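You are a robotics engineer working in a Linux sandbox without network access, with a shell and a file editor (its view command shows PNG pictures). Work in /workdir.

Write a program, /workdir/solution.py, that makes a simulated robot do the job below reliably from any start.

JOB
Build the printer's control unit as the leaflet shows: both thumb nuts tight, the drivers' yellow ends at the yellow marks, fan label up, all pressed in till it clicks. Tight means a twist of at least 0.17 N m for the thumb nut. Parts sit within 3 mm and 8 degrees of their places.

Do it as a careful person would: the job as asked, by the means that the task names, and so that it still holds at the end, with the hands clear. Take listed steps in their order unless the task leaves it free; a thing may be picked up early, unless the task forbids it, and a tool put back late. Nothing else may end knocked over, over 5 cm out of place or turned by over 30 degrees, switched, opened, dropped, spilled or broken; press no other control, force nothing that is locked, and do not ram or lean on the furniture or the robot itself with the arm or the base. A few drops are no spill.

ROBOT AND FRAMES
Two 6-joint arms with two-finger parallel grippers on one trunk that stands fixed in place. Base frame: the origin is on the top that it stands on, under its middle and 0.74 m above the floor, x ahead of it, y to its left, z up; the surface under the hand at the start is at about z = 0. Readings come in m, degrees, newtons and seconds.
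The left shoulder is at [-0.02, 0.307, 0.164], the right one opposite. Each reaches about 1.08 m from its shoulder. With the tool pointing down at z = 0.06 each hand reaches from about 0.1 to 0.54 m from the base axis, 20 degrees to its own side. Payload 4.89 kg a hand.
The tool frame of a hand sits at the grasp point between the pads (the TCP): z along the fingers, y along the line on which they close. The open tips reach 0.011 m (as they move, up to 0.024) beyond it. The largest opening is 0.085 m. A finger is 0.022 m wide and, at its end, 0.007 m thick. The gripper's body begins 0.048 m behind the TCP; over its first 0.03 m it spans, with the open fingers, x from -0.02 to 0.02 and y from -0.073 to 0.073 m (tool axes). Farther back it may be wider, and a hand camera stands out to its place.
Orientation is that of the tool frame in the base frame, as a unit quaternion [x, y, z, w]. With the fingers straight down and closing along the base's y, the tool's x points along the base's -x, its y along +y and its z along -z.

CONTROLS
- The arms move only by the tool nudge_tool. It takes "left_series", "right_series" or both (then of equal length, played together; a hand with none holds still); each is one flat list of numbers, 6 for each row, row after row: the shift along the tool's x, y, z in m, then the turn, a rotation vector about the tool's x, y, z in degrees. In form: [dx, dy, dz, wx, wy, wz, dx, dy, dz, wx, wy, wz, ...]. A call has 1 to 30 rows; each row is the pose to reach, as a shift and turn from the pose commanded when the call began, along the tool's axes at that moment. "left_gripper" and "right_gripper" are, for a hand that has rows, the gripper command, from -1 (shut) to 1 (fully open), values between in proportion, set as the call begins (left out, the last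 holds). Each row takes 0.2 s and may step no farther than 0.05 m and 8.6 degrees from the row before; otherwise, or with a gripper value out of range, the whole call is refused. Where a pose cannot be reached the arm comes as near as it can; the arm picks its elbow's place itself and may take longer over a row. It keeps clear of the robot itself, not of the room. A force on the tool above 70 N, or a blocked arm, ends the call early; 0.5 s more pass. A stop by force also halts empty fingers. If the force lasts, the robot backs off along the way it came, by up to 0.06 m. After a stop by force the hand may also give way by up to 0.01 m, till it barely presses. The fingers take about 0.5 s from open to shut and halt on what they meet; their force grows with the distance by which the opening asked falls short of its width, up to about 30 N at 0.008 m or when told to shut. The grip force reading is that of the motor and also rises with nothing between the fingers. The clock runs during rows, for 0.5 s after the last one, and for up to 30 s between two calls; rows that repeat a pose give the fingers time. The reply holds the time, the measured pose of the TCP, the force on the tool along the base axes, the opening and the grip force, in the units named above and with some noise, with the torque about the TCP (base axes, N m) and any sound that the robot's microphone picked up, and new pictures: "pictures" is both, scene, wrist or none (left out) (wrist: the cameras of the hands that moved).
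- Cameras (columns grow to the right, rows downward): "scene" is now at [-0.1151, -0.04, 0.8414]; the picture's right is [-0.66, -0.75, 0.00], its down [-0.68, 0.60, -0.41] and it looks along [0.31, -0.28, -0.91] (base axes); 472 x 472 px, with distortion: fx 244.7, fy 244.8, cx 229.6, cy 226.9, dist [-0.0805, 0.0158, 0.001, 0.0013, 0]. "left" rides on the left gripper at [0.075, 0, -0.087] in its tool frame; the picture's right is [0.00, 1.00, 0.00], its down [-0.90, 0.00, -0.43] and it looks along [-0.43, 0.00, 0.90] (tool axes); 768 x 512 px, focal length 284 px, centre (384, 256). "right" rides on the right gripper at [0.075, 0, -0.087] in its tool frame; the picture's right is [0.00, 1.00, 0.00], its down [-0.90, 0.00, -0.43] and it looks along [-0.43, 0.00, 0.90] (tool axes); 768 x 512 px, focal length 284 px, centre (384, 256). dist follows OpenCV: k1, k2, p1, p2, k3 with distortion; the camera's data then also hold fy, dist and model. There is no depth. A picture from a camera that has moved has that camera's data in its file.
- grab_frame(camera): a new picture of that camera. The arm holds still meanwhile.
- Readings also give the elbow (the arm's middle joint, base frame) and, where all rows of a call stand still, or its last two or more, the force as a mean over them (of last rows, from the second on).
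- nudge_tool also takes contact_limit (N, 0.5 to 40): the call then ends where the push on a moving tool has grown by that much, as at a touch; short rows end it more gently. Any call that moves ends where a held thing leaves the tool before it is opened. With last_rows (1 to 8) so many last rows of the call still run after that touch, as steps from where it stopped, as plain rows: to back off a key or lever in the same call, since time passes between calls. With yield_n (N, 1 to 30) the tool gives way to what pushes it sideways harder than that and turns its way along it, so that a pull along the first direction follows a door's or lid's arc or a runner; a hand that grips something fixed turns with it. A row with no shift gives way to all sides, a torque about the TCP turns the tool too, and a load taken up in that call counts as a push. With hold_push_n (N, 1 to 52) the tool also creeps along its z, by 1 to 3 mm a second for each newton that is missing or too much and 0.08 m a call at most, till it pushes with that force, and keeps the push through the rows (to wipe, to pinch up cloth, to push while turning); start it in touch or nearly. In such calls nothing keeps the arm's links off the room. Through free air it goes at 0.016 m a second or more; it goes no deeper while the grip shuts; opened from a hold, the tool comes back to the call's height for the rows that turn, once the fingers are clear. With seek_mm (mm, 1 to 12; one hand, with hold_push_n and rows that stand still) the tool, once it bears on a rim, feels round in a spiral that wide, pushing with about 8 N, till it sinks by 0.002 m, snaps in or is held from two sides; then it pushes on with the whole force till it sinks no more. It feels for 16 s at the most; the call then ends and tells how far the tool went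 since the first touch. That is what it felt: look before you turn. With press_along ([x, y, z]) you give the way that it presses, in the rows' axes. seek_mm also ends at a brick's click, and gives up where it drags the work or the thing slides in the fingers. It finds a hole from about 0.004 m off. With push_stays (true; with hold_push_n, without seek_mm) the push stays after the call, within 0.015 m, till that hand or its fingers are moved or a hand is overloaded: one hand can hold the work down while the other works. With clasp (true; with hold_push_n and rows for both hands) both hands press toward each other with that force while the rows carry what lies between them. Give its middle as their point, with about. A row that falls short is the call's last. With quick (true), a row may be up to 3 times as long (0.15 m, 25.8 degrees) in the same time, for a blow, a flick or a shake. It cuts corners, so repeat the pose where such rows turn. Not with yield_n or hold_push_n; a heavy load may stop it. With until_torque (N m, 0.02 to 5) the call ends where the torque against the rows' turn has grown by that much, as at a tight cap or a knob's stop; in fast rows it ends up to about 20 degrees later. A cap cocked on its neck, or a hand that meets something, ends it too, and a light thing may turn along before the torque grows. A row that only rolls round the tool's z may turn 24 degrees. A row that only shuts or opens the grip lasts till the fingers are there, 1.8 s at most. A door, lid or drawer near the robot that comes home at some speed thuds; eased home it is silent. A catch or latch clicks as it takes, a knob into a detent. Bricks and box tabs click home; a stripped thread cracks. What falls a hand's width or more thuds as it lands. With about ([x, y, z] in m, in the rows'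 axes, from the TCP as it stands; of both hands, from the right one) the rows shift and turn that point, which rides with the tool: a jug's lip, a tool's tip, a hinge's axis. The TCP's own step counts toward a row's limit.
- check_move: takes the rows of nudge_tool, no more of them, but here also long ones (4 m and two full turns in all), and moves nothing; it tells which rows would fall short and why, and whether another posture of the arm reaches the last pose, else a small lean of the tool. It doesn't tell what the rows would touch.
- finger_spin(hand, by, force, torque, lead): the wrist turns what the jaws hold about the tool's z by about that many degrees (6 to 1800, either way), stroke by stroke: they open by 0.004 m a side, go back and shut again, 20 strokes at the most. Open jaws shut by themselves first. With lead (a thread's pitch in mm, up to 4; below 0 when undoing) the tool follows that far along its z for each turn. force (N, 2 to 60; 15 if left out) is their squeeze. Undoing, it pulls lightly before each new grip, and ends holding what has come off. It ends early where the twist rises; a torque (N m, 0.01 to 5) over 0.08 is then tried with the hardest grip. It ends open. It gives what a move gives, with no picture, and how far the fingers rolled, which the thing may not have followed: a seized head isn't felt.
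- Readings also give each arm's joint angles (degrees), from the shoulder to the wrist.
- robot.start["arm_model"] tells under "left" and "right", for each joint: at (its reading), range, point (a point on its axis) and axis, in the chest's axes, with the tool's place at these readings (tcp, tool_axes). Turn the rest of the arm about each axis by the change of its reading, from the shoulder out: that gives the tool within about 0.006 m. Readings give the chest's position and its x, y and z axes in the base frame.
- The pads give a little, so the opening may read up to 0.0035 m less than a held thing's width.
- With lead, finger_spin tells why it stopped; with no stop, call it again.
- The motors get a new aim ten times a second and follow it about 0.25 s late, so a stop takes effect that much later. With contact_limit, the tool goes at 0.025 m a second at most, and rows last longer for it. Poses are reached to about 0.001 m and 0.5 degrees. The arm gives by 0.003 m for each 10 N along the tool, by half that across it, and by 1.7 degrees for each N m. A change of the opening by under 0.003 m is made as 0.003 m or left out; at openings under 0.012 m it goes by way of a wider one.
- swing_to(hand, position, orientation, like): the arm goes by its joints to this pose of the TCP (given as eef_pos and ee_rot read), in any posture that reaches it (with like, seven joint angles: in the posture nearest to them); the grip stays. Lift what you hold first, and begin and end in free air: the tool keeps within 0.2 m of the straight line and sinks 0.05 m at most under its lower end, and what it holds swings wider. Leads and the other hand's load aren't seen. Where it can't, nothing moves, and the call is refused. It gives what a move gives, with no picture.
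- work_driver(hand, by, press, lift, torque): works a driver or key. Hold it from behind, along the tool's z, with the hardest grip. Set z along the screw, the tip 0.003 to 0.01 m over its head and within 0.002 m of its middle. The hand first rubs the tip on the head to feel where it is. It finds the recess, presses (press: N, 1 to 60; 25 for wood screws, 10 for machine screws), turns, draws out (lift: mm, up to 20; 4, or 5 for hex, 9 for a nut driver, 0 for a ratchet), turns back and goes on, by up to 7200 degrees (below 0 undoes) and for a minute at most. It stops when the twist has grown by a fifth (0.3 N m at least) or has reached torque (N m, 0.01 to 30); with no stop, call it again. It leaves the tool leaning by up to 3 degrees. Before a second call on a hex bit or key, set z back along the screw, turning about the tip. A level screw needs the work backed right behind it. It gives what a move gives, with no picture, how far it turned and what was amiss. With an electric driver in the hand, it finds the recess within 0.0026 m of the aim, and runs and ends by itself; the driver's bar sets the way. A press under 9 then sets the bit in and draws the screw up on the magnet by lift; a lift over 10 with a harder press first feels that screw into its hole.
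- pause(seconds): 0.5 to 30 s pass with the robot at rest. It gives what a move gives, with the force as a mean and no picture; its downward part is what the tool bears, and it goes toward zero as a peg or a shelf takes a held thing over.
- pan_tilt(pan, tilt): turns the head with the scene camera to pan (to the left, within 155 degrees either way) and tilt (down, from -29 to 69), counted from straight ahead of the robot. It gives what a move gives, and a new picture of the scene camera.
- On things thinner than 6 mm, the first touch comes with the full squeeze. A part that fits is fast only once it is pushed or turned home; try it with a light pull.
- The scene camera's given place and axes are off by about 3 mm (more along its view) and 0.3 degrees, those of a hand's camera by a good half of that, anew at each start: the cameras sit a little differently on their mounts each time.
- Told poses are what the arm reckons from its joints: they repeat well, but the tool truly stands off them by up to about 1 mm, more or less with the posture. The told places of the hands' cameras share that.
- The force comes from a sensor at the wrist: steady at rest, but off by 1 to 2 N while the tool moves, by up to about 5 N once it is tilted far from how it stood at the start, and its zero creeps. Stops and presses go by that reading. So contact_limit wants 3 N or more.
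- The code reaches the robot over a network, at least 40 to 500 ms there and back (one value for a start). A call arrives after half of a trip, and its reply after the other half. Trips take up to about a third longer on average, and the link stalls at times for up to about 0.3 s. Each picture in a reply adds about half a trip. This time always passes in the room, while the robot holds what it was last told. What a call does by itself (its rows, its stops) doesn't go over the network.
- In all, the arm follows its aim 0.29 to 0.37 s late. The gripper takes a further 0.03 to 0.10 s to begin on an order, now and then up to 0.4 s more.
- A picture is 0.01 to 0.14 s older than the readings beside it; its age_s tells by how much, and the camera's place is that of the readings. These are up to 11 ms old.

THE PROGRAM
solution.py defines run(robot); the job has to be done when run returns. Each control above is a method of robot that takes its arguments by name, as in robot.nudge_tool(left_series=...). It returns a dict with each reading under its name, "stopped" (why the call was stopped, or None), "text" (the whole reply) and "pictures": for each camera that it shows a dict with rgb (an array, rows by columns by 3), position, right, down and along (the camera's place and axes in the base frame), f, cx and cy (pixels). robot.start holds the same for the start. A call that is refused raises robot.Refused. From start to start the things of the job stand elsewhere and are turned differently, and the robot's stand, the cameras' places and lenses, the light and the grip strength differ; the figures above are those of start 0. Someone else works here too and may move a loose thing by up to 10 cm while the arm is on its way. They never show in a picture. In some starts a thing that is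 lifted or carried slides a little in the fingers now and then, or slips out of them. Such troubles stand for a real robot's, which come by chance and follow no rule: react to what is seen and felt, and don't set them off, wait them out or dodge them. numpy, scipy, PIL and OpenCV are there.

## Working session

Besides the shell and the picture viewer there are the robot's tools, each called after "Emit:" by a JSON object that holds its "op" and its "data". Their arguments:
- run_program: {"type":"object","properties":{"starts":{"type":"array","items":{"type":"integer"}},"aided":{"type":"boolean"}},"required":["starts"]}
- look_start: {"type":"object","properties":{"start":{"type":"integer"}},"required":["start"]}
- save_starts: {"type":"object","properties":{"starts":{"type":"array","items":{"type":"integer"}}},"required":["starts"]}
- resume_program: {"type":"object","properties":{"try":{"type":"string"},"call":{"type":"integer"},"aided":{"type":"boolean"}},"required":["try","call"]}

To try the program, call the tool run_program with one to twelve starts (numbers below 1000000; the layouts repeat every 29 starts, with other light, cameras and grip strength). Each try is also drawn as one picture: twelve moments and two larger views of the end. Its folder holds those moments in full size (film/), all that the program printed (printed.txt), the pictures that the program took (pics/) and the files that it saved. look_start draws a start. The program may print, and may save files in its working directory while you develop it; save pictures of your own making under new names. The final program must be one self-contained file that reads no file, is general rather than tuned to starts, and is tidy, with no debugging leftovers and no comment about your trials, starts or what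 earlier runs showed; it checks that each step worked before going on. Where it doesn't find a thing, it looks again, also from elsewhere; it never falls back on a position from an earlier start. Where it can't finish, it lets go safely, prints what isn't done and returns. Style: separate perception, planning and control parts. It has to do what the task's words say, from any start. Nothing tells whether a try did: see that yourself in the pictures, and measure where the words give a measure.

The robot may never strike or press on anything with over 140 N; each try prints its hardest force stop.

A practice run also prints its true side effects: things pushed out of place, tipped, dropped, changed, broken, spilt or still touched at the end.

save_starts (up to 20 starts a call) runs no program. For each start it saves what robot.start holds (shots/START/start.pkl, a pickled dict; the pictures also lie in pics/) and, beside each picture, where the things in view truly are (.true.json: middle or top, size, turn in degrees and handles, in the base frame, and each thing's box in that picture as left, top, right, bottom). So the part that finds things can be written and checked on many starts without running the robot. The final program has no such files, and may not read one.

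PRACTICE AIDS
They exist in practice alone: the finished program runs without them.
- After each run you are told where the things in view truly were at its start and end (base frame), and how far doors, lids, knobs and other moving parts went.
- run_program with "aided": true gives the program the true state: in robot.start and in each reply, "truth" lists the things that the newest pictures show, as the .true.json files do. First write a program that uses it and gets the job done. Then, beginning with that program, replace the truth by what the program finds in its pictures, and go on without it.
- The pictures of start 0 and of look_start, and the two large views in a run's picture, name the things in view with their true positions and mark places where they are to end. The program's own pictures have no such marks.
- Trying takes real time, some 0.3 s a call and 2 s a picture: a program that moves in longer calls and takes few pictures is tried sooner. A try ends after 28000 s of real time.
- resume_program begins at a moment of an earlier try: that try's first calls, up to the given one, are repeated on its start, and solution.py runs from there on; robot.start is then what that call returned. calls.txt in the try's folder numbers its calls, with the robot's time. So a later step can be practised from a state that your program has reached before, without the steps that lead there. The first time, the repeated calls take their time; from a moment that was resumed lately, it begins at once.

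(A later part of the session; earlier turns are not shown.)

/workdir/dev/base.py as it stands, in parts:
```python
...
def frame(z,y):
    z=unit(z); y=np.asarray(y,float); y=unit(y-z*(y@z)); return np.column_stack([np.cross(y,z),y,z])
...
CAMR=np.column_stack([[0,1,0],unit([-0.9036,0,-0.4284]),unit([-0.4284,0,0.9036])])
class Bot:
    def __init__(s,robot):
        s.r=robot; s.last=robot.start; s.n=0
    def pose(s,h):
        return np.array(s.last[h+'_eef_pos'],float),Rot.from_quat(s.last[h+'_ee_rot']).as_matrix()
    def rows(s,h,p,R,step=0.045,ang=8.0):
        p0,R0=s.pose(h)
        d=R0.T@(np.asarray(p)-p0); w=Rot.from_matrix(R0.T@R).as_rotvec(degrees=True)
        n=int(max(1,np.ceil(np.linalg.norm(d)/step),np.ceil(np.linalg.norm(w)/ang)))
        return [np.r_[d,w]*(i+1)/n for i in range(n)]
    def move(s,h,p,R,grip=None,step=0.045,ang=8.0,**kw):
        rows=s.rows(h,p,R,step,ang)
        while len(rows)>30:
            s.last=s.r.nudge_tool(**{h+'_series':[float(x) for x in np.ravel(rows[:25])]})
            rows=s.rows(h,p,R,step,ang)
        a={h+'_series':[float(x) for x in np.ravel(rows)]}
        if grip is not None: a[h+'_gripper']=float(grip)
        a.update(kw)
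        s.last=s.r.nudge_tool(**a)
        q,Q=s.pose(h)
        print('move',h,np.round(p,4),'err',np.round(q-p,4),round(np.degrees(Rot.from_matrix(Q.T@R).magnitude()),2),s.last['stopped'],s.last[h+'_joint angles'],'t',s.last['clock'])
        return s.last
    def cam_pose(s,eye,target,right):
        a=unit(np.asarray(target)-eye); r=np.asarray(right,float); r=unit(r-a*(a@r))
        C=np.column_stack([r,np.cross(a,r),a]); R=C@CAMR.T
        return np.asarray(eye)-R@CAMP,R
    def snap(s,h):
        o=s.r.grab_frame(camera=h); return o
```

View /workdir/runs/004_start1/film.png

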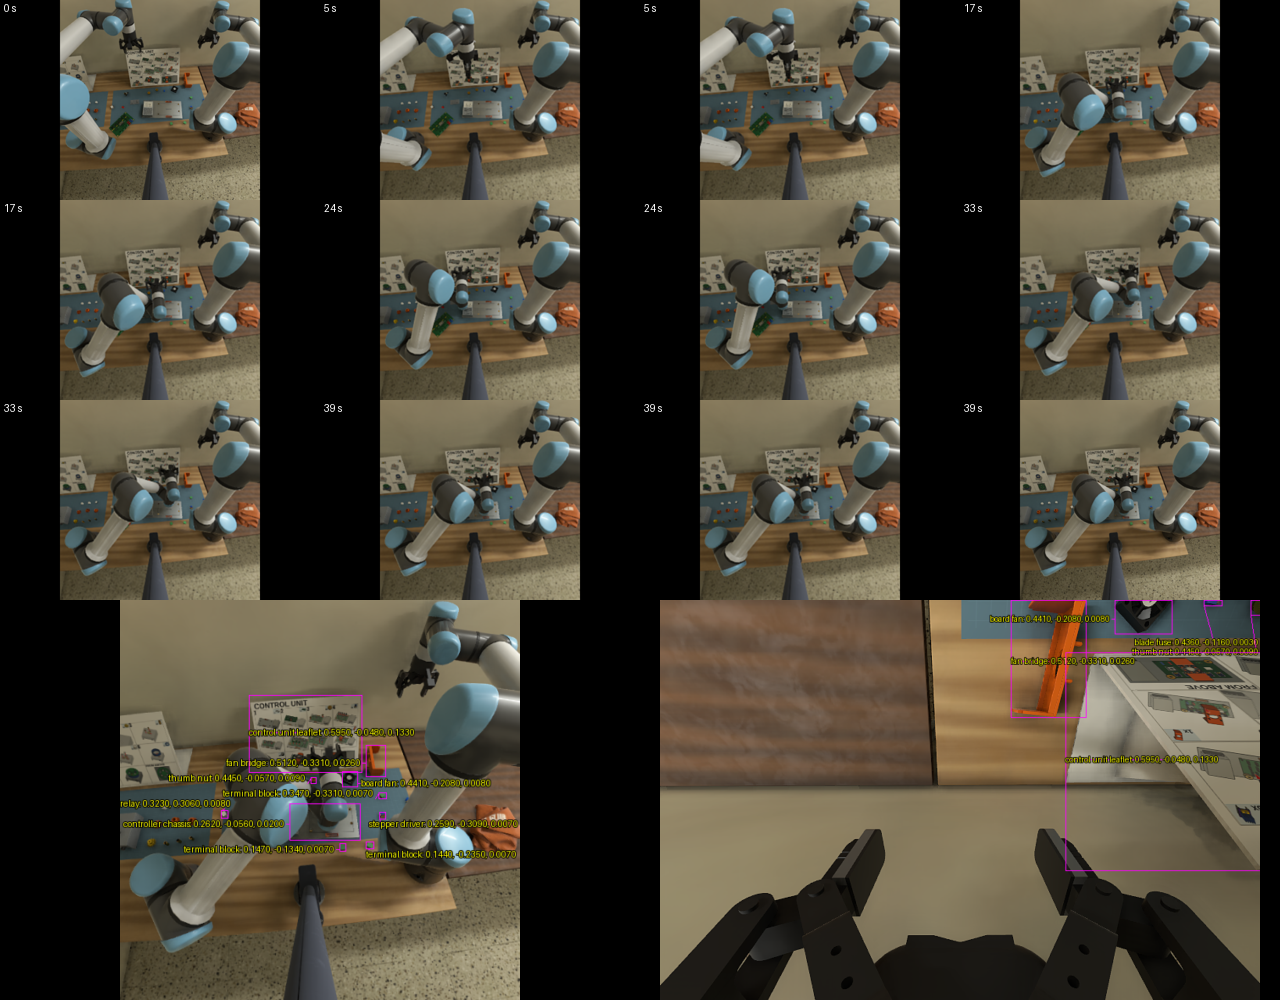

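View /workdir/runs/004_start1/pics/007_left.png

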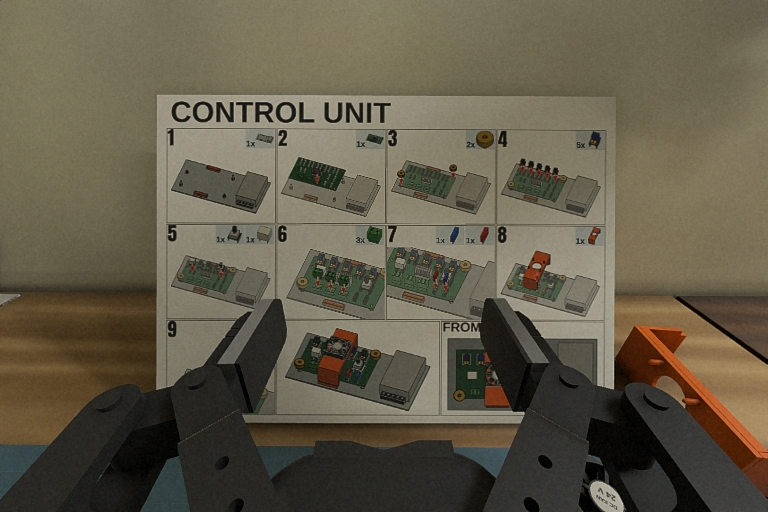

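View /workdir/runs/004_start1/pics/009_left.png

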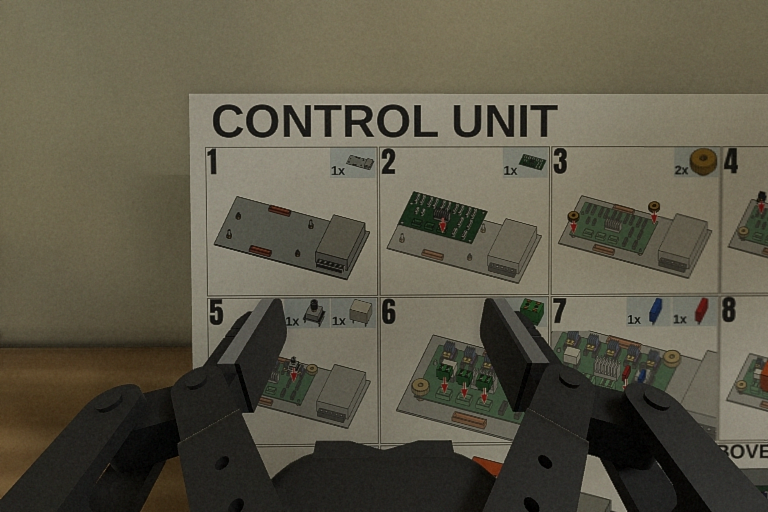

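View /workdir/runs/004_start1/pics/011_left.png

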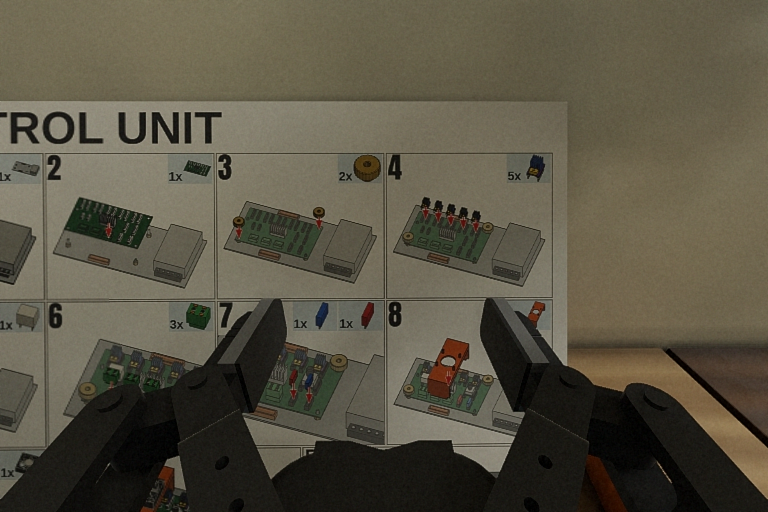

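```bash
cd /workdir; cat > dev/kin_test.py <<'E'
import pickle,numpy as np
from scipy.spatial.transform import Rotation as Rot
np.set_printoptions(precision=4,suppress=True)
for s in [0,1]:
  st=pickle.load(open(f'shots/{s}/start.pkl','rb'))
  for h in ['left','right']:
    m=st['arm_model'][h]
    idx=[0,1,3,4,5,6]
    P=np.array(m['point'])[idx];A=np.array(m['axis'])[idx];at=np.array(m['at'])[idx]
    tcp=np.array(m['tcp']);T=np.array(m['tool_axes']).T
    # go to zero
    for i in range(6):
        R=Rot.from_rotvec(A[i]/np.linalg.norm(A[i])*np.radians(-at[i])).as_matrix()
        for j in range(i+1,6):
            P[j]=P[i]+R@(P[j]-P[i]);A[j]=R@A[j]
        tcp=P[i]+R@(tcp-P[i]);T=R@T
    print(h);print(np.c_[P,A]);print(tcp);print(T)
E
python3 dev/kin_test.py | head -44
```

```text
left
[[ 0.06    0.42    0.      0.      0.     -1.    ]
 [ 0.06    0.282   0.      0.      1.      0.    ]
 [ 0.06    0.413   0.4251  0.      1.     -0.    ]
 [ 0.06    0.4129  0.8171 -0.     -1.     -0.    ]
 [ 0.0601  0.286   0.8171  1.     -0.      0.    ]
 [ 0.1601  0.186   0.8171  0.0001  1.     -0.    ]]
[0.16   0.0439 0.817 ]
[[-1.     -0.     -0.0001]
 [ 0.0001 -0.     -1.    ]
 [ 0.     -1.      0.    ]]
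right
[[ 0.06   -0.42    0.      0.      0.      1.    ]
 [ 0.06   -0.282   0.      0.      1.      0.    ]
 [ 0.06   -0.413   0.425   0.      1.     -0.    ]
 [ 0.06   -0.413   0.817  -0.     -1.     -0.    ]
 [ 0.06   -0.286   0.817  -1.      0.      0.    ]
 [ 0.16   -0.186   0.8171  0.      1.      0.    ]]
[ 0.16   -0.044   0.8171]
[[-1.      0.0001  0.    ]
 [ 0.     -0.      1.    ]
 [ 0.0001  1.      0.    ]]
left
[[ 0.06    0.42    0.      0.      0.     -1.    ]
 [ 0.0601  0.282   0.     -0.0001  1.      0.    ]
 [ 0.0599  0.413   0.4251 -0.0001  1.      0.    ]
 [ 0.0599  0.413   0.8171  0.0001 -1.      0.    ]
 [ 0.0599  0.286   0.8171  1.      0.0001 -0.    ]
 [ 0.1599  0.1859  0.8171 -0.0001  1.     -0.0001]]
[0.16   0.0439 0.8171]
[[-1.      0.      0.0001]
 [-0.0001 -0.0001 -1.    ]
 [-0.     -1.      0.0001]]
right
[[ 0.06   -0.42    0.      0.      0.      1.    ]
 [ 0.06   -0.282   0.      0.      1.      0.    ]
 [ 0.06   -0.413   0.425   0.      1.      0.    ]
 [ 0.06   -0.413   0.817  -0.     -1.     -0.    ]
 [ 0.0599 -0.286   0.817  -1.      0.      0.    ]
 [ 0.16   -0.1859  0.817   0.0001  1.     -0.    ]]
[ 0.16   -0.0439  0.817 ]
[[-1.     -0.      0.0001]
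 [ 0.0001  0.      1.    ]
 [-0.      1.     -0.    ]]
```

```bash
cd /workdir; cat >> dev/base.py <<'E'
def rx(a):
    c,s=np.cos(a),np.sin(a); return np.array([[1,0,0],[0,c,-s],[0,s,c]])
def ry(a):
    c,s=np.cos(a),np.sin(a); return np.array([[c,0,s],[0,1,0],[-s,0,c]])
def rz(a):
    c,s=np.cos(a),np.sin(a); return np.array([[c,-s,0],[s,c,0],[0,0,1]])
SIDE={'right':1,'left':-1}
LIM=np.radians([[-170,170],[-95,112],[2,164],[-66,273],[-170,170],[-175,175]])
def T0(s): return np.array([[-1,0,0],[0,0,s],[0,s,0.]])
def fk(h,q):
    s=SIDE[h]; B=rz(s*q[0]); ph=q[1]+q[2]-q[3]
    W=np.array([0.06,-s*0.42,0.164])+B@(np.array([0.425*np.sin(q[1])+0.392*np.sin(q[1]+q[2])+0.1*np.cos(ph),s*0.134,0.425*np.cos(q[1])+0.392*np.cos(q[1]+q[2])-0.1*np.sin(ph)]))
    R=B@ry(ph)@rx(-s*q[4])@ry(q[5])@T0(s)
    return W+0.242*R[:,2],R
def ik(h,p,R,w=1):
    s=SIDE[h]; W=np.asarray(p)-0.242*R[:,2]-[0.06,-s*0.42,0.164]
    r2=W[0]**2+W[1]**2-0.134**2
    if r2<0: return None
    r=np.sqrt(r2); a=np.arctan2(W[1],W[0])-np.arctan2(s*0.134,r); a=(a+np.pi)%(2*np.pi)-np.pi
    B=rz(a); z=B.T@R[:,2]; q5=w*np.arccos(np.clip(s*z[1],-1,1)); ph=np.arctan2(-z[0]*w,-z[2]*w)
    x=r-0.1*np.cos(ph); y=W[2]+0.1*np.sin(ph); c=(x*x+y*y-0.425**2-0.392**2)/(2*0.425*0.392)
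    if abs(c)>1: return None
    q3=np.arccos(c); q2=np.arctan2(x,y)-np.arctan2(0.392*np.sin(q3),0.425+0.392*c)
    q4=(q2+q3-ph-LIM[3,0]+0.15)%(2*np.pi)+LIM[3,0]-0.15
    M=(B@ry(ph)@rx(-s*q5)).T@R@T0(s).T
    q=np.array([s*a,q2,q3,q4,q5,np.arctan2(M[0,2],M[0,0])])
    return q if np.all(q>=LIM[:,0]) and np.all(q<=LIM[:,1]) else None
def down(yaw):
    return rz(np.radians(yaw))@np.diag([-1.,1,-1])
def joints(b,h): return np.radians(np.delete(b.last[h+'_joint angles'],2))
def jmove(b,h,p,R,grip=None,w=1,**kw):
    q1=ik(h,p,R,w)
    if q1 is None or abs(q1[5])>np.radians(172):
        print('no ik',h,p); return None
    while True:
        q0=joints(b,h); p0,R0=b.pose(h)
        n=1
        while True:
            P=[fk(h,q0+(q1-q0)*i/n) for i in range(n+1)]
            if all(np.linalg.norm(u[0]-v[0])<0.045 and Rot.from_matrix(u[1].T@v[1]).magnitude()<np.radians(7.8) for u,v in zip(P,P[1:])): break
            n+=1
        rows=[np.r_[R0.T@(u[0]-p0),Rot.from_matrix(R0.T@u[1]).as_rotvec(degrees=True)] for u in P[1:]]
        if n>20:
            b.last=b.r.nudge_tool(**{h+'_series':[float(x) for x in np.ravel(rows[:20])]})
            if b.last['stopped']: print('STOP',b.last['stopped']); return None
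            continue
        a={h+'_series':[float(x) for x in np.ravel(rows+rows[-1:])]}
        if grip is not None: a[h+'_gripper']=float(grip)
        a.update(kw); b.last=b.r.nudge_tool(**a); break
    q,Q=b.pose(h)
    print('jmove',h,np.round(p,4),'err',np.round(q-p,4),round(np.degrees(Rot.from_matrix(Q.T@R).magnitude()),2),b.last['stopped'],b.last[h+'_joint angles'],'t',b.last['clock'])
    return b.last
E
cat > dev/x2.py <<'E'
def run(robot):
    b=Bot(robot)
    T=robot.start['truth']
    def around(h,c,yaws,z,name,back=0.02):
        for yaw in yaws:
            R=down(yaw)
            p=np.array([c[0],c[1],z])-R[:,0]*back
            o=jmove(b,h,p,R,pictures='wrist')
            print('PIC',name,yaw,o is not None)
    def get(n): return [t for t in T if t['name']==n]
    p,R=b.pose('left')
    jmove(b,'left',[0.3,0.2,0.25],down(0))
    c=get('control board')[0]['centre']
    around('left',c,[-46,44,134,-136],0.06,'board',0.03)
    around('left',c,[-136,-46],0.12,'board',0.03)
    for n in ['relay','radio module','blade fuse','fuse stand']:
        t=get(n)[0]
        jmove(b,'left',[t['centre'][0],t['centre'][1],0.1],down(0))
        around('left',t['centre'],[-135,-45,45,135],0.04,n,0.03)
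        jmove(b,'left',[t['centre'][0],t['centre'][1],0.1],down(0))
    c=get('controller chassis')[0]['centre']
    jmove(b,'left',[c[0],c[1],0.15],down(0))
    around('left',c,[-97,-7,83],0.12,'chassis',0.03)
    around('left',[c[0],c[1]-0.04],[83,-7,-97],0.06,'chassis',0.03)
    jmove(b,'left',[0.3,0.35,0.25],down(0))
    jmove(b,'right',[0.35,-0.3,0.25],down(0))
    for n,z in [('stepper driver',0.04),('terminal block',0.04),('board fan',0.04),('thumb nut',0.04),('fan bridge',0.09)]:
        t=get(n)[0]
        jmove(b,'right',[t['centre'][0],t['centre'][1],0.12],down(0))
        around('right',t['centre'],[-45,45,135,-135] if n in('stepper driver','terminal block') else [-60,0,60],z,n,0.03)
        jmove(b,'right',[t['centre'][0],t['centre'][1],0.12],down(0))
E
cat dev/base.py dev/x2.py > solution.py; python3 - <<'E'
exec(open('/workdir/dev/base.py').read())
st=pickle.load(open('/workdir/shots/0/start.pkl','rb'))
for h in SIDE:
    q=np.radians(np.delete(st[h+'_joint angles'],2)); p,R=fk(h,q); print(p,st[h+'_eef_pos'],np.degrees(ik(h,p,R)),np.degrees(q))
E
```

```text
[ 0.20760635 -0.92171605  0.25864948] [0.2078, -0.9218, 0.2595] [-88.5   3.2  99.7 102.8  89.9 -88.7] [-88.5   3.2  99.7 102.8  89.9 -88.7]
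[ 0.55325023 -0.09193537  0.28360162] [0.5537, -0.0914, 0.2844] [35.2 29.1 62.3 91.3 90.  35.2] [35.2 29.1 62.3 91.3 90.  35.2]
```

Emit:
{"op": "run_program", "data": {"starts": [1], "aided": true}}

```text
start 1: the program did not end by itself; ended at 26945 s after 26527 calls; force stops 0; side effects: none; picture: runs/005_start1/film.png
truly, at the start (base frame, m): controller chassis middle [0.269, -0.082, 0.02], turned 83.0 degrees; control board middle [0.181, 0.228, 0.014], turned -46.0 degrees; stepper driver middle [0.259, -0.309, 0.007], turned 11.0 degrees; terminal block middle [0.347, -0.331, 0.007], turned -153.0 degrees; terminal block middle [0.147, -0.134, 0.007], turned -85.0 degrees; terminal block middle [0.144, -0.235, 0.007], turned 144.0 degrees; blade fuse middle [0.317, 0.224, 0.003], turned -33.0 degrees; blade fuse middle [0.436, -0.116, 0.003], turned 83.0 degrees; relay middle [0.323, 0.306, 0.008], turned -148.0 degrees; radio module middle [0.436, 0.198, 0.009], turned 42.0 degrees; thumb nut middle [0.445, -0.057, 0.009], turned 121.0 degrees; thumb nut middle [0.42, 0.011, 0.009], turned 34.0 degrees; fan bridge middle [0.512, -0.331, 0.026], turned 85.0 degrees; board fan middle [0.441, -0.208, 0.008], turned 55.0 degrees; control unit leaflet middle [0.595, -0.048, 0.133], turned -90.0 degrees; fuse stand middle [0.353, 0.131, 0.006], turned -90.0 degrees
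truly, at the end (base frame, m): controller chassis middle [0.269, -0.082, 0.02], turned 83.0 degrees; control board middle [0.181, 0.228, 0.014], turned -46.0 degrees; stepper driver middle [0.138, -0.321, 0.007], turned -110.0 degrees; stepper driver middle [0.092, -0.308, 0.007], turned 85.0 degrees; stepper driver middle [0.188, -0.397, 0.007], turned -54.0 degrees; stepper driver middle [0.259, -0.309, 0.007], turned 11.0 degrees; terminal block middle [0.347, -0.331, 0.007], turned -153.0 degrees; terminal block middle [0.147, -0.134, 0.007], turned -85.0 degrees; terminal block middle [0.144, -0.235, 0.007], turned 144.0 degrees; blade fuse middle [0.317, 0.224, 0.003], turned -33.0 degrees; blade fuse middle [0.436, -0.116, 0.003], turned 83.0 degrees; relay middle [0.323, 0.306, 0.008], turned -148.0 degrees; radio module middle [0.436, 0.198, 0.009], turned 42.0 degrees; thumb nut middle [0.445, -0.057, 0.009], turned 121.0 degrees; thumb nut middle [0.42, 0.011, 0.009], turned 34.0 degrees; fan bridge middle [0.512, -0.331, 0.026], turned 85.0 degrees
, 135.0, 140.7, 90.2, -105.3] t 88.1
PIC fuse stand -135 True
jmove left [0.3742 0.1098 0.04  ] err [ 0.0004 -0.0007 -0.0002] 0.24 None [27.0, 9.6, 0.0, 130.6, 140.0, 90.0, -18.2] t 91.5
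PIC fuse stand -45 True
jmove left [0.3742 0.1522 0.04  ] err [-0.0007  0.0008  0.0004] 0.12 None [21.3, 5.7, 0.0, 135.3, 141.1, 89.9, 66.4] t 95.0
PIC fuse stand 45 True
jmove left [0.3318 0.1522 0.04  ] err [ 0.0003 -0.0002 -0.0008] 0.33 None [24.2, 1.9, 0.0, 139.8, 142.0, 90.2, 159.3] t 98.5
PIC fuse stand 135 True
jmove left [0.353 0.131 0.1  ] err [-0.0001 -0.0002 -0.0002] 0.43 None [25.6, -2.0, 0.0, 130.9, 128.7, 89.9, 25.4] t 103.2
jmove left [ 0.269 -0.082  0.15 ] err [0.0001 0.0003 0.0007] 0.2 None [53.1, 11.2, 0.0, 107.6, 119.0, 90.0, 53.2] t 105.4
jmove left [ 0.2653 -0.1118  0.12  ] err [ 0.0008 -0.0004  0.0002] 0.26 None [55.2, 16.9, 0.0, 105.2, 121.9, 90.0, -41.8] t 109.0
PIC chassis -97 True
jmove left [ 0.2988 -0.0857  0.12  ] err [-0.0001  0.0003 -0.0002] 0.16 None [50.8, 15.4, 0.0, 107.4, 122.8, 89.9, 43.7] t 112.4
PIC chassis -7 True
jmove left [ 0.2727 -0.0522  0.12  ] err [ 0.     -0.0003  0.0004] 0.36 None [50.8, 10.2, 0.0, 114.0, 124.5, 90.2, 133.9] t 115.8
PIC chassis 83 True
jmove left [ 0.2727 -0.0922  0.06  ] err [-0.0006  0.0002 -0.0006] 0.36 None [53.4, 20.1, 0.0, 111.7, 131.6, 89.9, 136.4] t 117.3
PIC chassis 83 True
jmove left [ 0.2988 -0.1257  0.06  ] err [ 0.0003 -0.0002  0.0003] 0.16 None [53.4, 24.6, 0.0, 104.6, 129.2, 90.1, 46.4] t 120.8
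PIC chassis -7 True
jmove left [ 0.2653 -0.1518  0.06  ] err [0.0002 0.0003 0.0003] 0.25 None [57.5, 25.9, 0.0, 102.7, 128.7, 90.2, -39.3] t 124.2
PIC chassis -97 True
jmove left [0.3  0.35 0.25] err [ 0.0014  0.0002 -0.0014] 0.26 None [-16.3, -41.1, 0.0, 130.1, 89.0, 89.9, -16.2] t 129.3
jmove right [ 0.35 -0.3   0.25] err [-0.0004  0.      0.0001] 0.11 None [-2.8, -29.0, 0.0, 125.4, 96.5, 90.0, -2.8] t 131.9
jmove right [ 0.259 -0.309  0.12 ] err [ 0.0009 -0.0001 -0.0005] 0.11 None [-6.9, -43.2, 0.0, 149.8, 106.7, 90.0, -6.9] t 133.7
jmove right [ 0.2802 -0.3302  0.04  ] err [-0.0007 -0.0001  0.0005] 0.29 None [-11.9, -28.0, 0.0, 158.8, 130.6, 90.2, 33.2] t 135.9
PIC stepper driver -45 True
jmove right [ 0.2802 -0.2878  0.04  ] err [-0.0006 -0.0001  0.0001] 0.46 None [-0.9, -22.3, 0.0, 156.8, 134.3, 89.6, -45.8] t 139.5
PIC stepper driver 45 True
jmove right [ 0.2378 -0.2878  0.04  ] err [0.019  0.0007 0.0012] 40.38 None [-0.5, -28.5, 0.0, 159.0, 130.5, 89.9, -95.2] t 142.0
PIC stepper driver 135 True
```

```bash
cd /workdir; ls runs/005_start1/pics | grep png | tr '\n' ' '; grep PIC runs/005_start1/printed.txt | tr '\n' ';'; rm -f runs/005_start1/calls.txt; du -sh runs; df -h .
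```

```text
000_left.png 000_right.png 000_scene.png 002_left.png 003_left.png 005_left.png 007_left.png 009_left.png 010_left.png 013_left.png 014_left.png 016_left.png 017_left.png 022_left.png 023_left.png 025_left.png 026_left.png 031_left.png 032_left.png 034_left.png 035_left.png 040_left.png 041_left.png 043_left.png 044_left.png 049_left.png 050_left.png 052_left.png 053_left.png 054_left.png 056_left.png 061_right.png 062_right.png 064_right.png PIC board -46 True;PIC board 44 True;PIC board 134 True;PIC board -136 True;PIC board -136 True;PIC board -46 True;PIC relay -135 True;PIC relay -45 True;PIC relay 45 True;PIC relay 135 True;PIC radio module -135 True;PIC radio module -45 True;PIC radio module 45 True;PIC radio module 135 True;PIC blade fuse -135 True;PIC blade fuse -45 True;PIC blade fuse 45 True;PIC blade fuse 135 True;PIC fuse stand -135 True;PIC fuse stand -45 True;PIC fuse stand 45 True;PIC fuse stand 135 True;PIC chassis -97 True;PIC chassis -7 True;PIC chassis 83 True;PIC chassis 83 True;PIC chassis -7 True;PIC chassis -97 True;PIC stepper driver -45 True;PIC stepper driver 45 True;PIC stepper driver 135 True;32M	runs
Filesystem      Size  Used Avail Use% Mounted on
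/dev/vda        252G  1.5G   80G   2% /
```

```bash
cd /workdir; cat > dev/vw.py <<'E'
import cv2,numpy as np,json,sys,glob
def load(path):
    d=json.load(open(path[:-4]+'.json')); d={k:(np.array(v) if isinstance(v,list) else v) for k,v in d.items()}
    d['rgb']=cv2.imread(path)[:,:,::-1].copy(); return d
def proj(c,P):
    P=np.asarray(P,float)-c['position']; z=P@c['along']
    return np.stack([c['cx']+c['f']*(P@c['right'])/z,c['cy']+c['f']*(P@c['down'])/z],-1)
def crop(c,P,half,scale):
    u,v=proj(c,P); 
    M=np.array([[scale,0,-(u-half)*scale],[0,scale,-(v-half)*scale]])
    return cv2.warpAffine(c['rgb'],M,(int(2*half*scale),)*2,flags=cv2.INTER_CUBIC)
def ortho(c,centre,yaw,w,h,res,z):
    a=np.radians(yaw); ex=np.array([np.cos(a),np.sin(a),0]); ey=np.array([-np.sin(a),np.cos(a),0])
    X,Y=np.meshgrid(np.arange(-w/2,w/2,res),np.arange(h/2,-h/2,-res))
    P=np.array([centre[0],centre[1],z])+X[...,None]*ex+Y[...,None]*ey
    uv=proj(c,P).astype(np.float32)
    return cv2.remap(c['rgb'],uv[...,0],uv[...,1],cv2.INTER_CUBIC)
def save(name,im,gamma=1.0):
    if gamma!=1: im=(255*(im/255.)**gamma).astype(np.uint8)
    cv2.imwrite('/workdir/v/'+name+'.png',np.ascontiguousarray(im[:,:,::-1]))
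def grid(ims,n):
    ims=list(ims)
    while len(ims)%n: ims.append(np.zeros_like(ims[0]))
    return np.vstack([np.hstack(ims[i:i+n]) for i in range(0,len(ims),n)])
E
python3 - <<'E'
import sys; sys.path.insert(0,'/workdir/dev')
from vw import *
D='/workdir/runs/005_start1/pics/'
ims=[load(D+f'{n:03d}_left.png')['rgb'] for n in (2,5)]
save('a',np.vstack([cv2.resize(i[:400,100:668],None,fx=2.2,fy=2.2,interpolation=cv2.INTER_CUBIC) for i in ims]),0.75)
E
```

```text
(no output)
```

View /workdir/v/a.png

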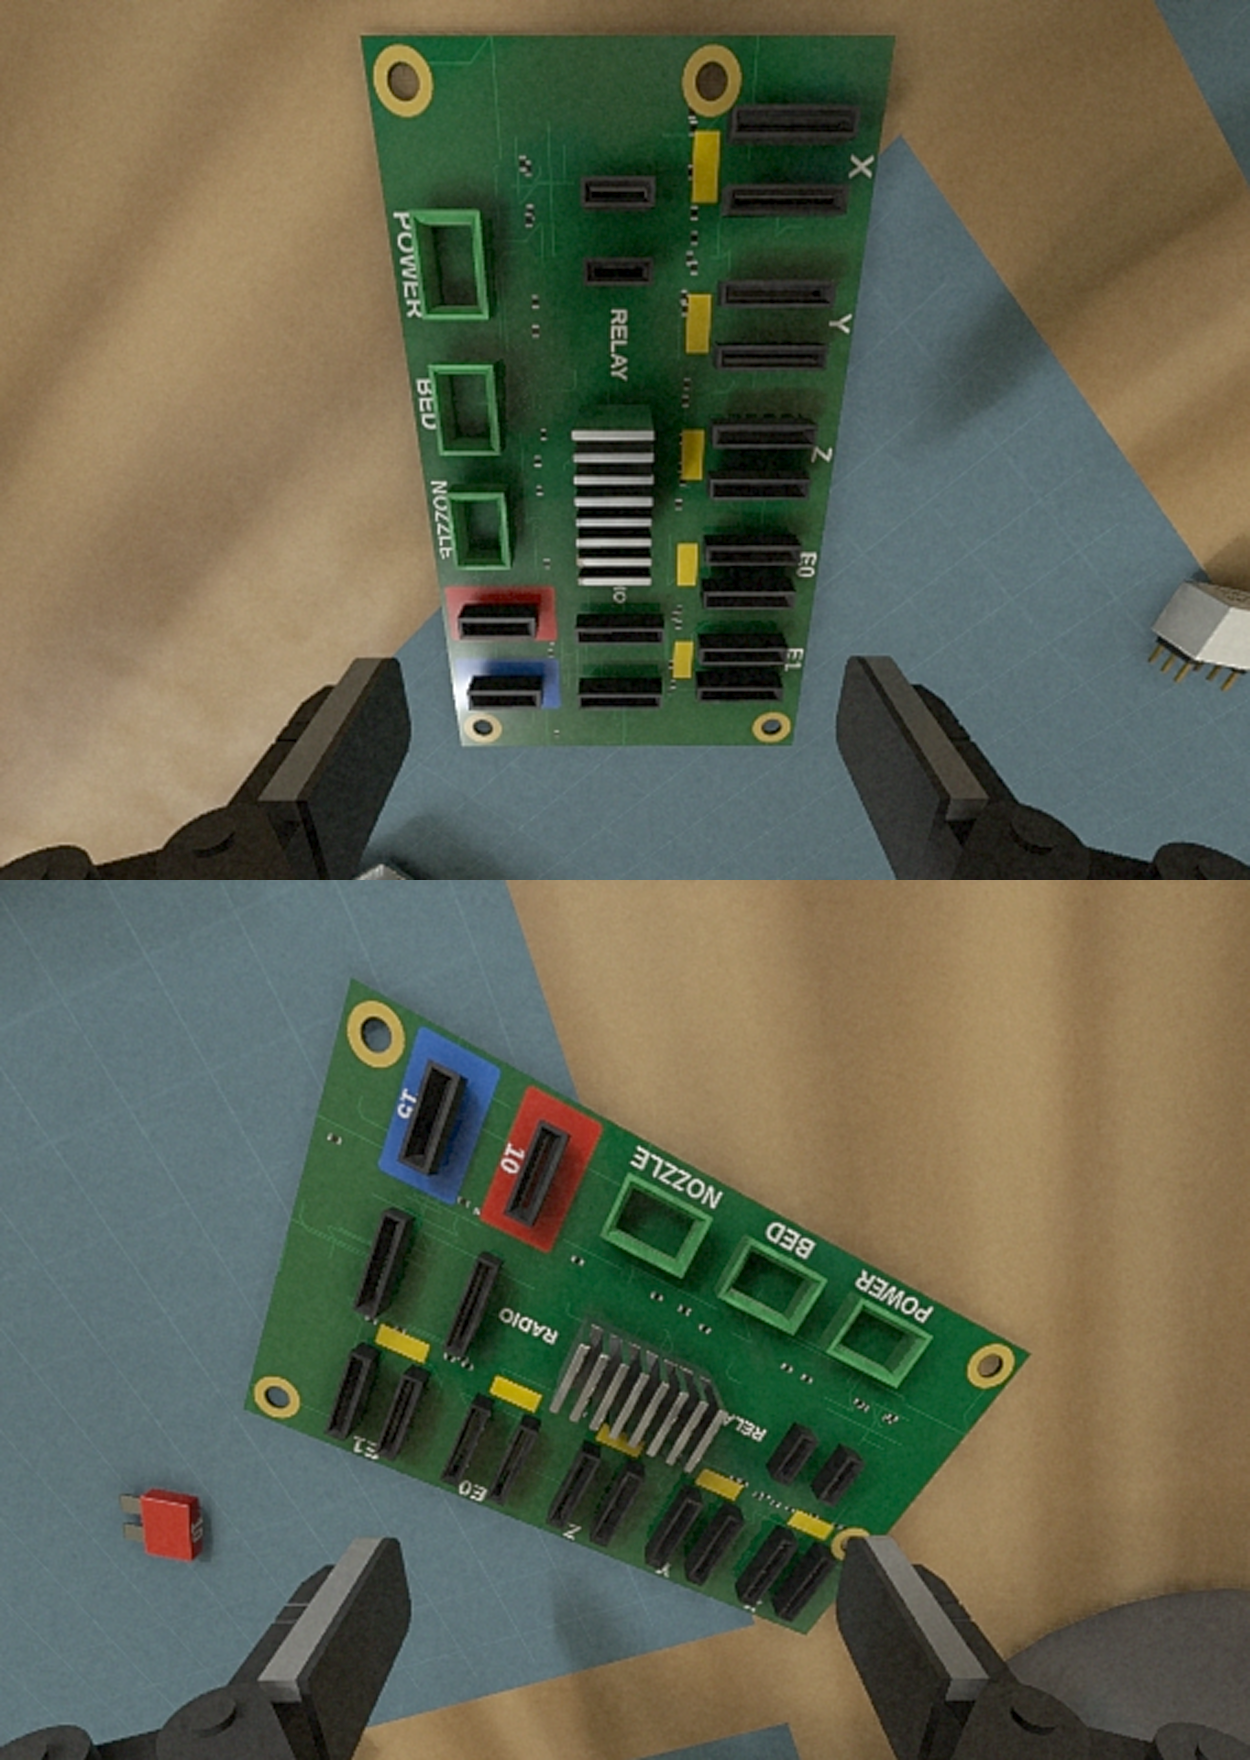

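```bash
cd /workdir; python3 - <<'E'
import sys; sys.path.insert(0,'/workdir/dev')
from vw import *
D='/workdir/runs/005_start1/pics/'
ims=[]
for ns,P,h in [((13,14,16,17),[0.323,0.306,0.008],'left'),((22,23,25,26),[0.436,0.198,0.009],'left'),((31,32,34,35),[0.317,0.224,0.003],'left'),((61,62,64),[0.259,-0.309,0.007],'right')]:
    for n in ns: ims.append(crop(load(D+f'{n:03d}_{h}.png'),P,55,3.4))
ims.append(crop(load(D+'041_left.png'),[0.353,0.131,0.006],110,1.7))
save('a',grid(ims,4),0.7)
ims=[load(D+f'{n:03d}_left.png')['rgb'] for n in (50,53,54,52)]
save('b',grid([cv2.resize(i[:400],None,fx=1.2,fy=1.2,interpolation=cv2.INTER_CUBIC) for i in ims],2),0.85)
E
```

```text
(no output)
```

View /workdir/v/a.png

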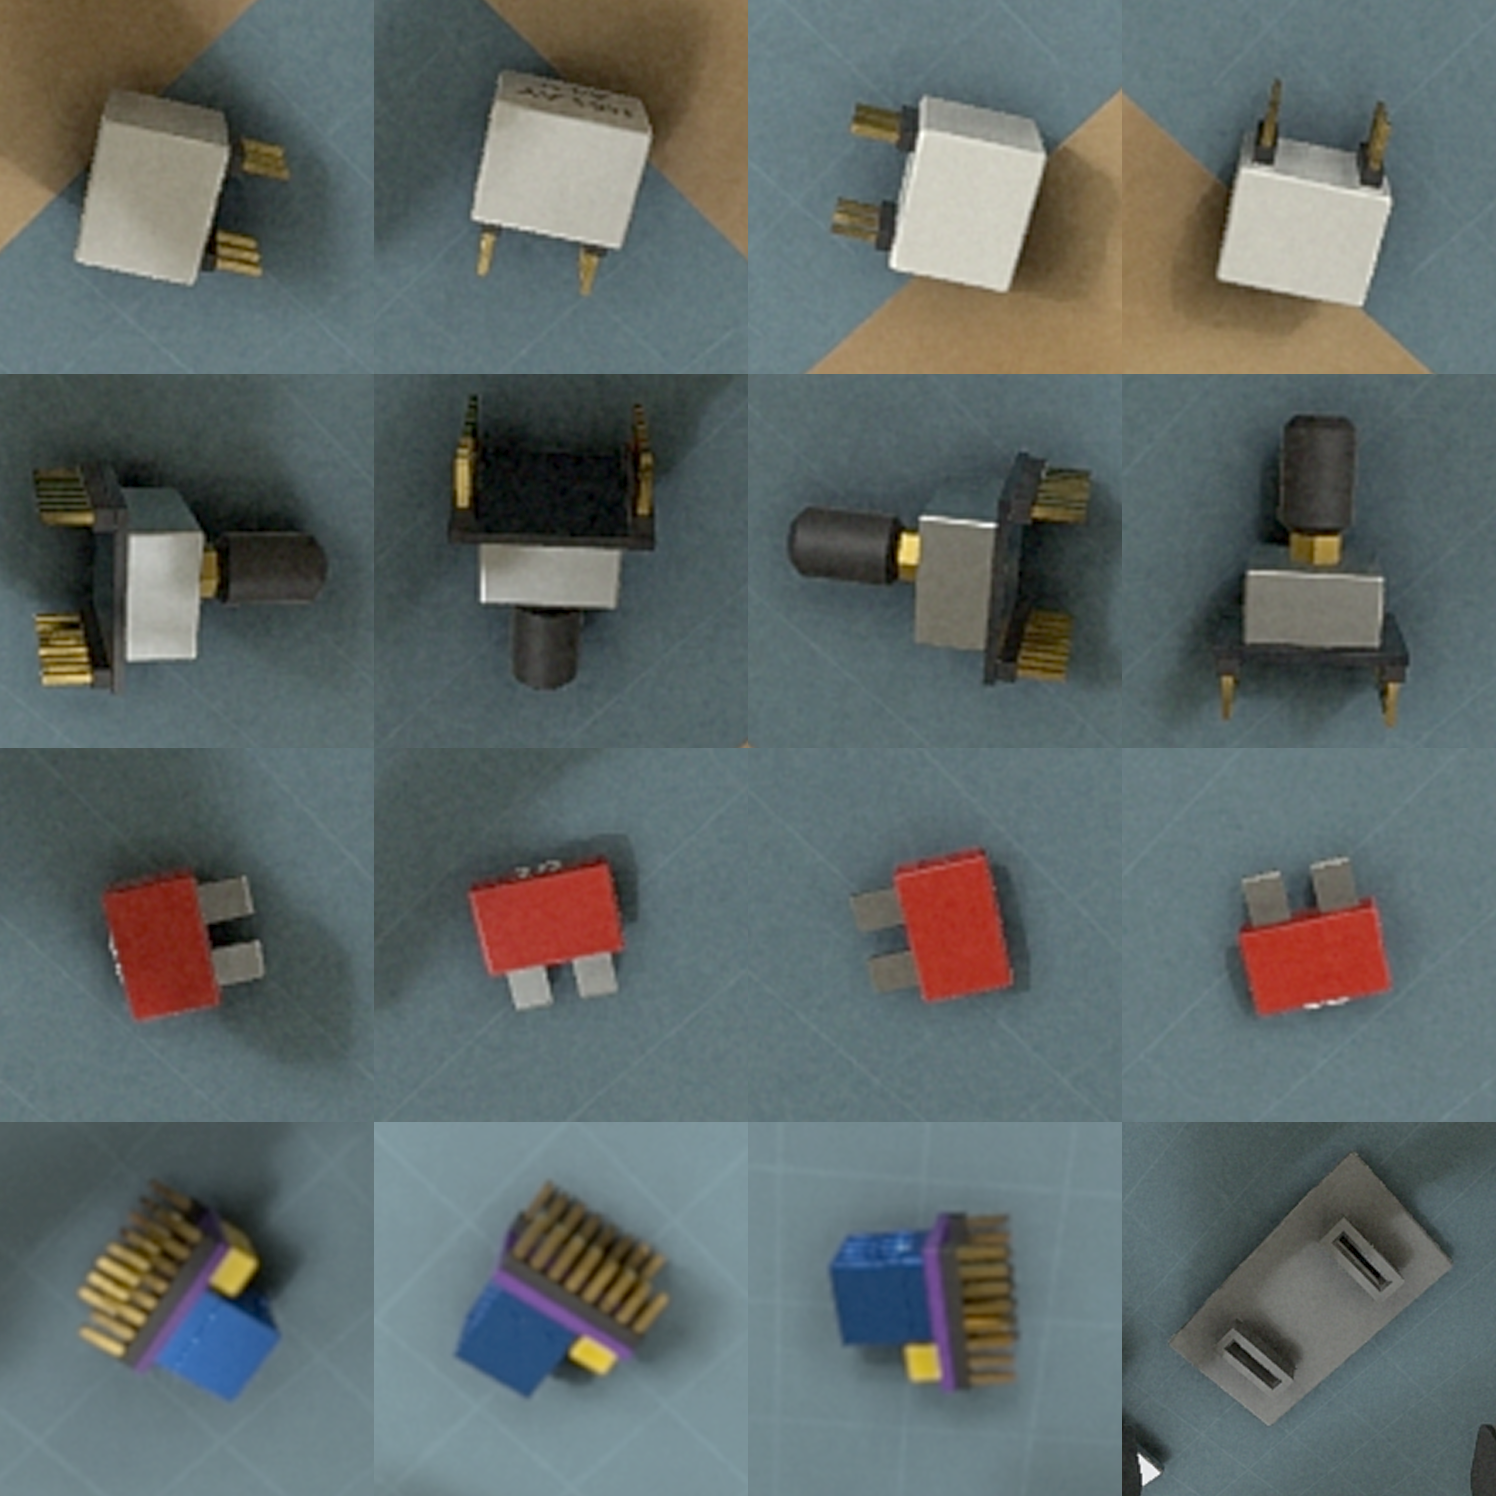

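View /workdir/v/b.png

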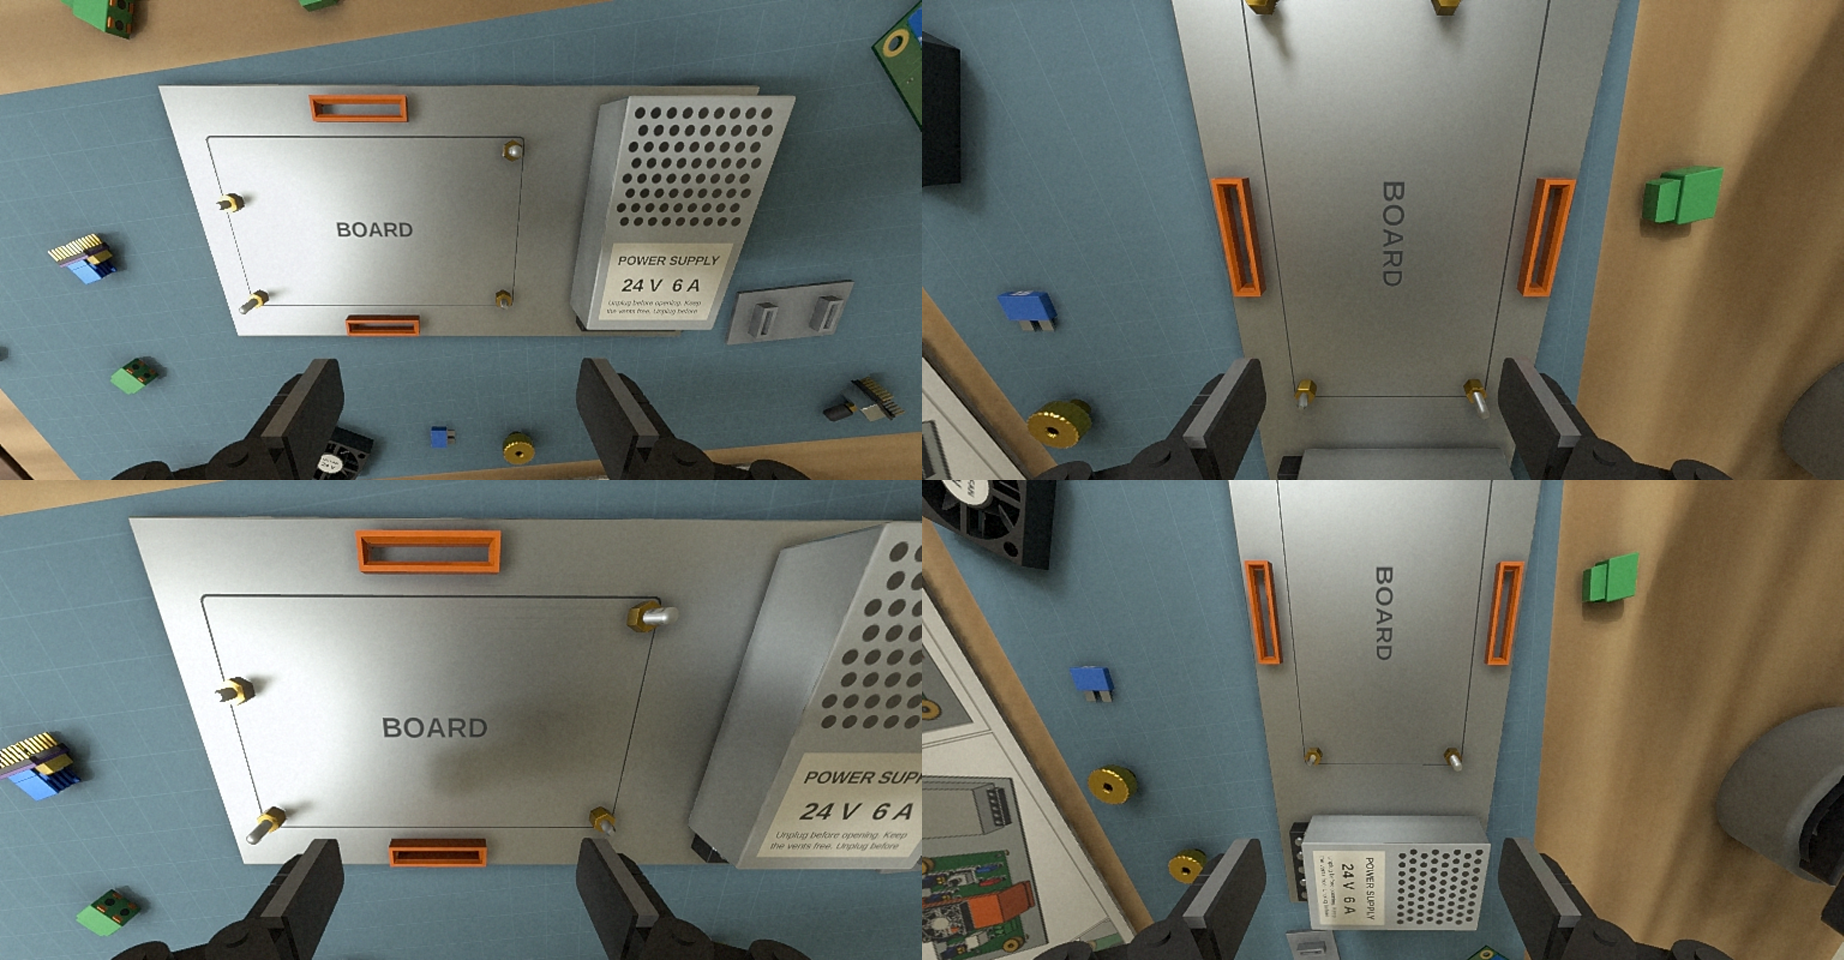

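```bash
cd /workdir; python3 - <<'E'
import json,collections
C=collections.Counter(); L={}
for s in range(29):
    th={}
    for c in ['scene','left','right']:
        for t in json.load(open(f'shots/{s}/pics/000_{c}.true.json'))['things']:
            th[(t['name'],tuple(t['centre']))]=t
    for t in th.values():
        C[(t['name'],t['tilt'],tuple(t['foot_top_z']))]+=1; L.setdefault((t['name'],t['tilt'],tuple(t['foot_top_z'])),[]).append(s)
    print(s,[(t['name'][:9],t['centre'][:2],t['yaw'],t['tilt']) for t in th.values() if t['name'] in('control unit leaflet','fuse stand','fan bridge')])
for k in sorted(C): print(k,C[k],L[k] if C[k]<8 else '')
E
python3 - <<'E'
s=open('/workdir/dev/base.py').read()
s=s.replace("""    while True:
        q0=joints(b,h)""","""    for _ in range(4):
        q0=joints(b,h)""").replace("""        n=1
        while True:
            P=""","""        n=1
        while n<200:
            P=""")
s=s.replace("s.r=robot; s.last","s.r=Guard(robot); s.last")
s=s.replace("class Bot:","""class Guard:
    def __init__(s,r,calls=150,wall=420): s.r=r; s.left=calls; s.t0=time.time(); s.wall=wall; s.start=r.start; s.Refused=r.Refused
    def __getattr__(s,n):
        def f(**k):
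            s.left-=1
            if s.left<0 or time.time()-s.t0>s.wall: raise RuntimeError('guard')
            t=time.time(); o=getattr(s.r,n)(**k); print('   ',n,'wall %.2f'%(time.time()-t),'clock',o.get('clock'),list(o.get('pictures',{}))); return o
        return f
class Bot:""")
open('/workdir/dev/base.py','w').write(s)
E
cat > dev/x3.py <<'E'
def run(robot):
    b=Bot(robot)
    T=robot.start['truth']
    print('wall0',time.time())
    def around(h,c,yaws,z,name,back=0.02):
        for yaw in yaws:
            R=down(yaw)
            p=np.array([c[0],c[1],z])-R[:,0]*back
            o=jmove(b,h,p,R,pictures='wrist')
            print('PIC',name,yaw,o is not None)
    def get(n): return [t for t in T if t['name']==n]
    jmove(b,'left',[0.35,0.3,0.3],down(0))
    jmove(b,'right',[0.4,-0.3,0.3],down(0),pictures='both')
    for n,z,yaws in [('terminal block',0.04,[-90,0,90]),('board fan',0.045,[-60,0,60]),('thumb nut',0.045,[-60,0,60]),('fan bridge',0.09,[-90,0,90,150])]:
        if not get(n): continue
        t=get(n)[0]
        if t['centre'][0]<0.3: continue
        jmove(b,'right',[t['centre'][0]-0.02,t['centre'][1],0.12],down(0))
        around('right',t['centre'],yaws,z,n,0.015)
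        jmove(b,'right',[t['centre'][0]-0.02,t['centre'][1],0.12],down(0))
    lf=get('control unit leaflet')
    if lf:
        c=lf[0]['centre']
        for dy,dx,z in [(-0.13,-0.10,0.06),(0,-0.10,0.06),(0.13,-0.10,0.06),(0.13,-0.06,0.13),(0,-0.06,0.13),(-0.1,-0.06,0.13)]:
            jmove(b,'right',[c[0]+dx,c[1]+dy,z],frame([0.7,0,-0.7],[0,1,0]),pictures='wrist')
    print('wall1',time.time())
E
cat dev/base.py dev/x3.py > solution.py
```

```text
0 [('fan bridg', [0.464, -0.669], -1.0, 0)]
1 [('fan bridg', [0.512, -0.331], 85.0, 90), ('control u', [0.595, -0.048], -90.0, 0), ('fuse stan', [0.353, 0.131], -90.0, 0)]
2 []
3 [('fan bridg', [0.527, -0.407], 163.0, 90), ('control u', [0.647, -0.1], -91.0, 0), ('fuse stan', [0.403, 0.081], -90.0, 0)]
4 []
5 [('fan bridg', [0.401, -0.366], -50.0, 90), ('control u', [0.596, -0.168], -90.0, 0), ('fuse stan', [0.353, 0.131], -90.0, 0)]
6 [('fan bridg', [0.484, -0.58], 21.0, 90)]
7 [('fan bridg', [0.406, -0.355], 178.0, 90)]
8 []
9 []
10 []
11 []
12 []
13 []
14 [('fan bridg', [0.454, -0.654], 3.0, 0)]
15 []
16 [('fan bridg', [0.47, -0.372], -24.0, 90), ('control u', [0.592, -0.064], -90.0, 0), ('fuse stan', [0.353, 0.131], -90.0, 0)]
17 [('fan bridg', [0.372, -0.325], -83.0, 90)]
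18 [('fan bridg', [0.521, -0.354], -114.0, 90)]
19 [('fan bridg', [0.503, -0.845], -43.0, 90)]
20 [('fan bridg', [0.557, -0.375], 1.0, 90)]
21 [('fan bridg', [0.429, -0.388], 156.0, 90)]
Traceback (most recent call last):
  File "<stdin>", line 9, in <module>
KeyError: 'tilt'
```

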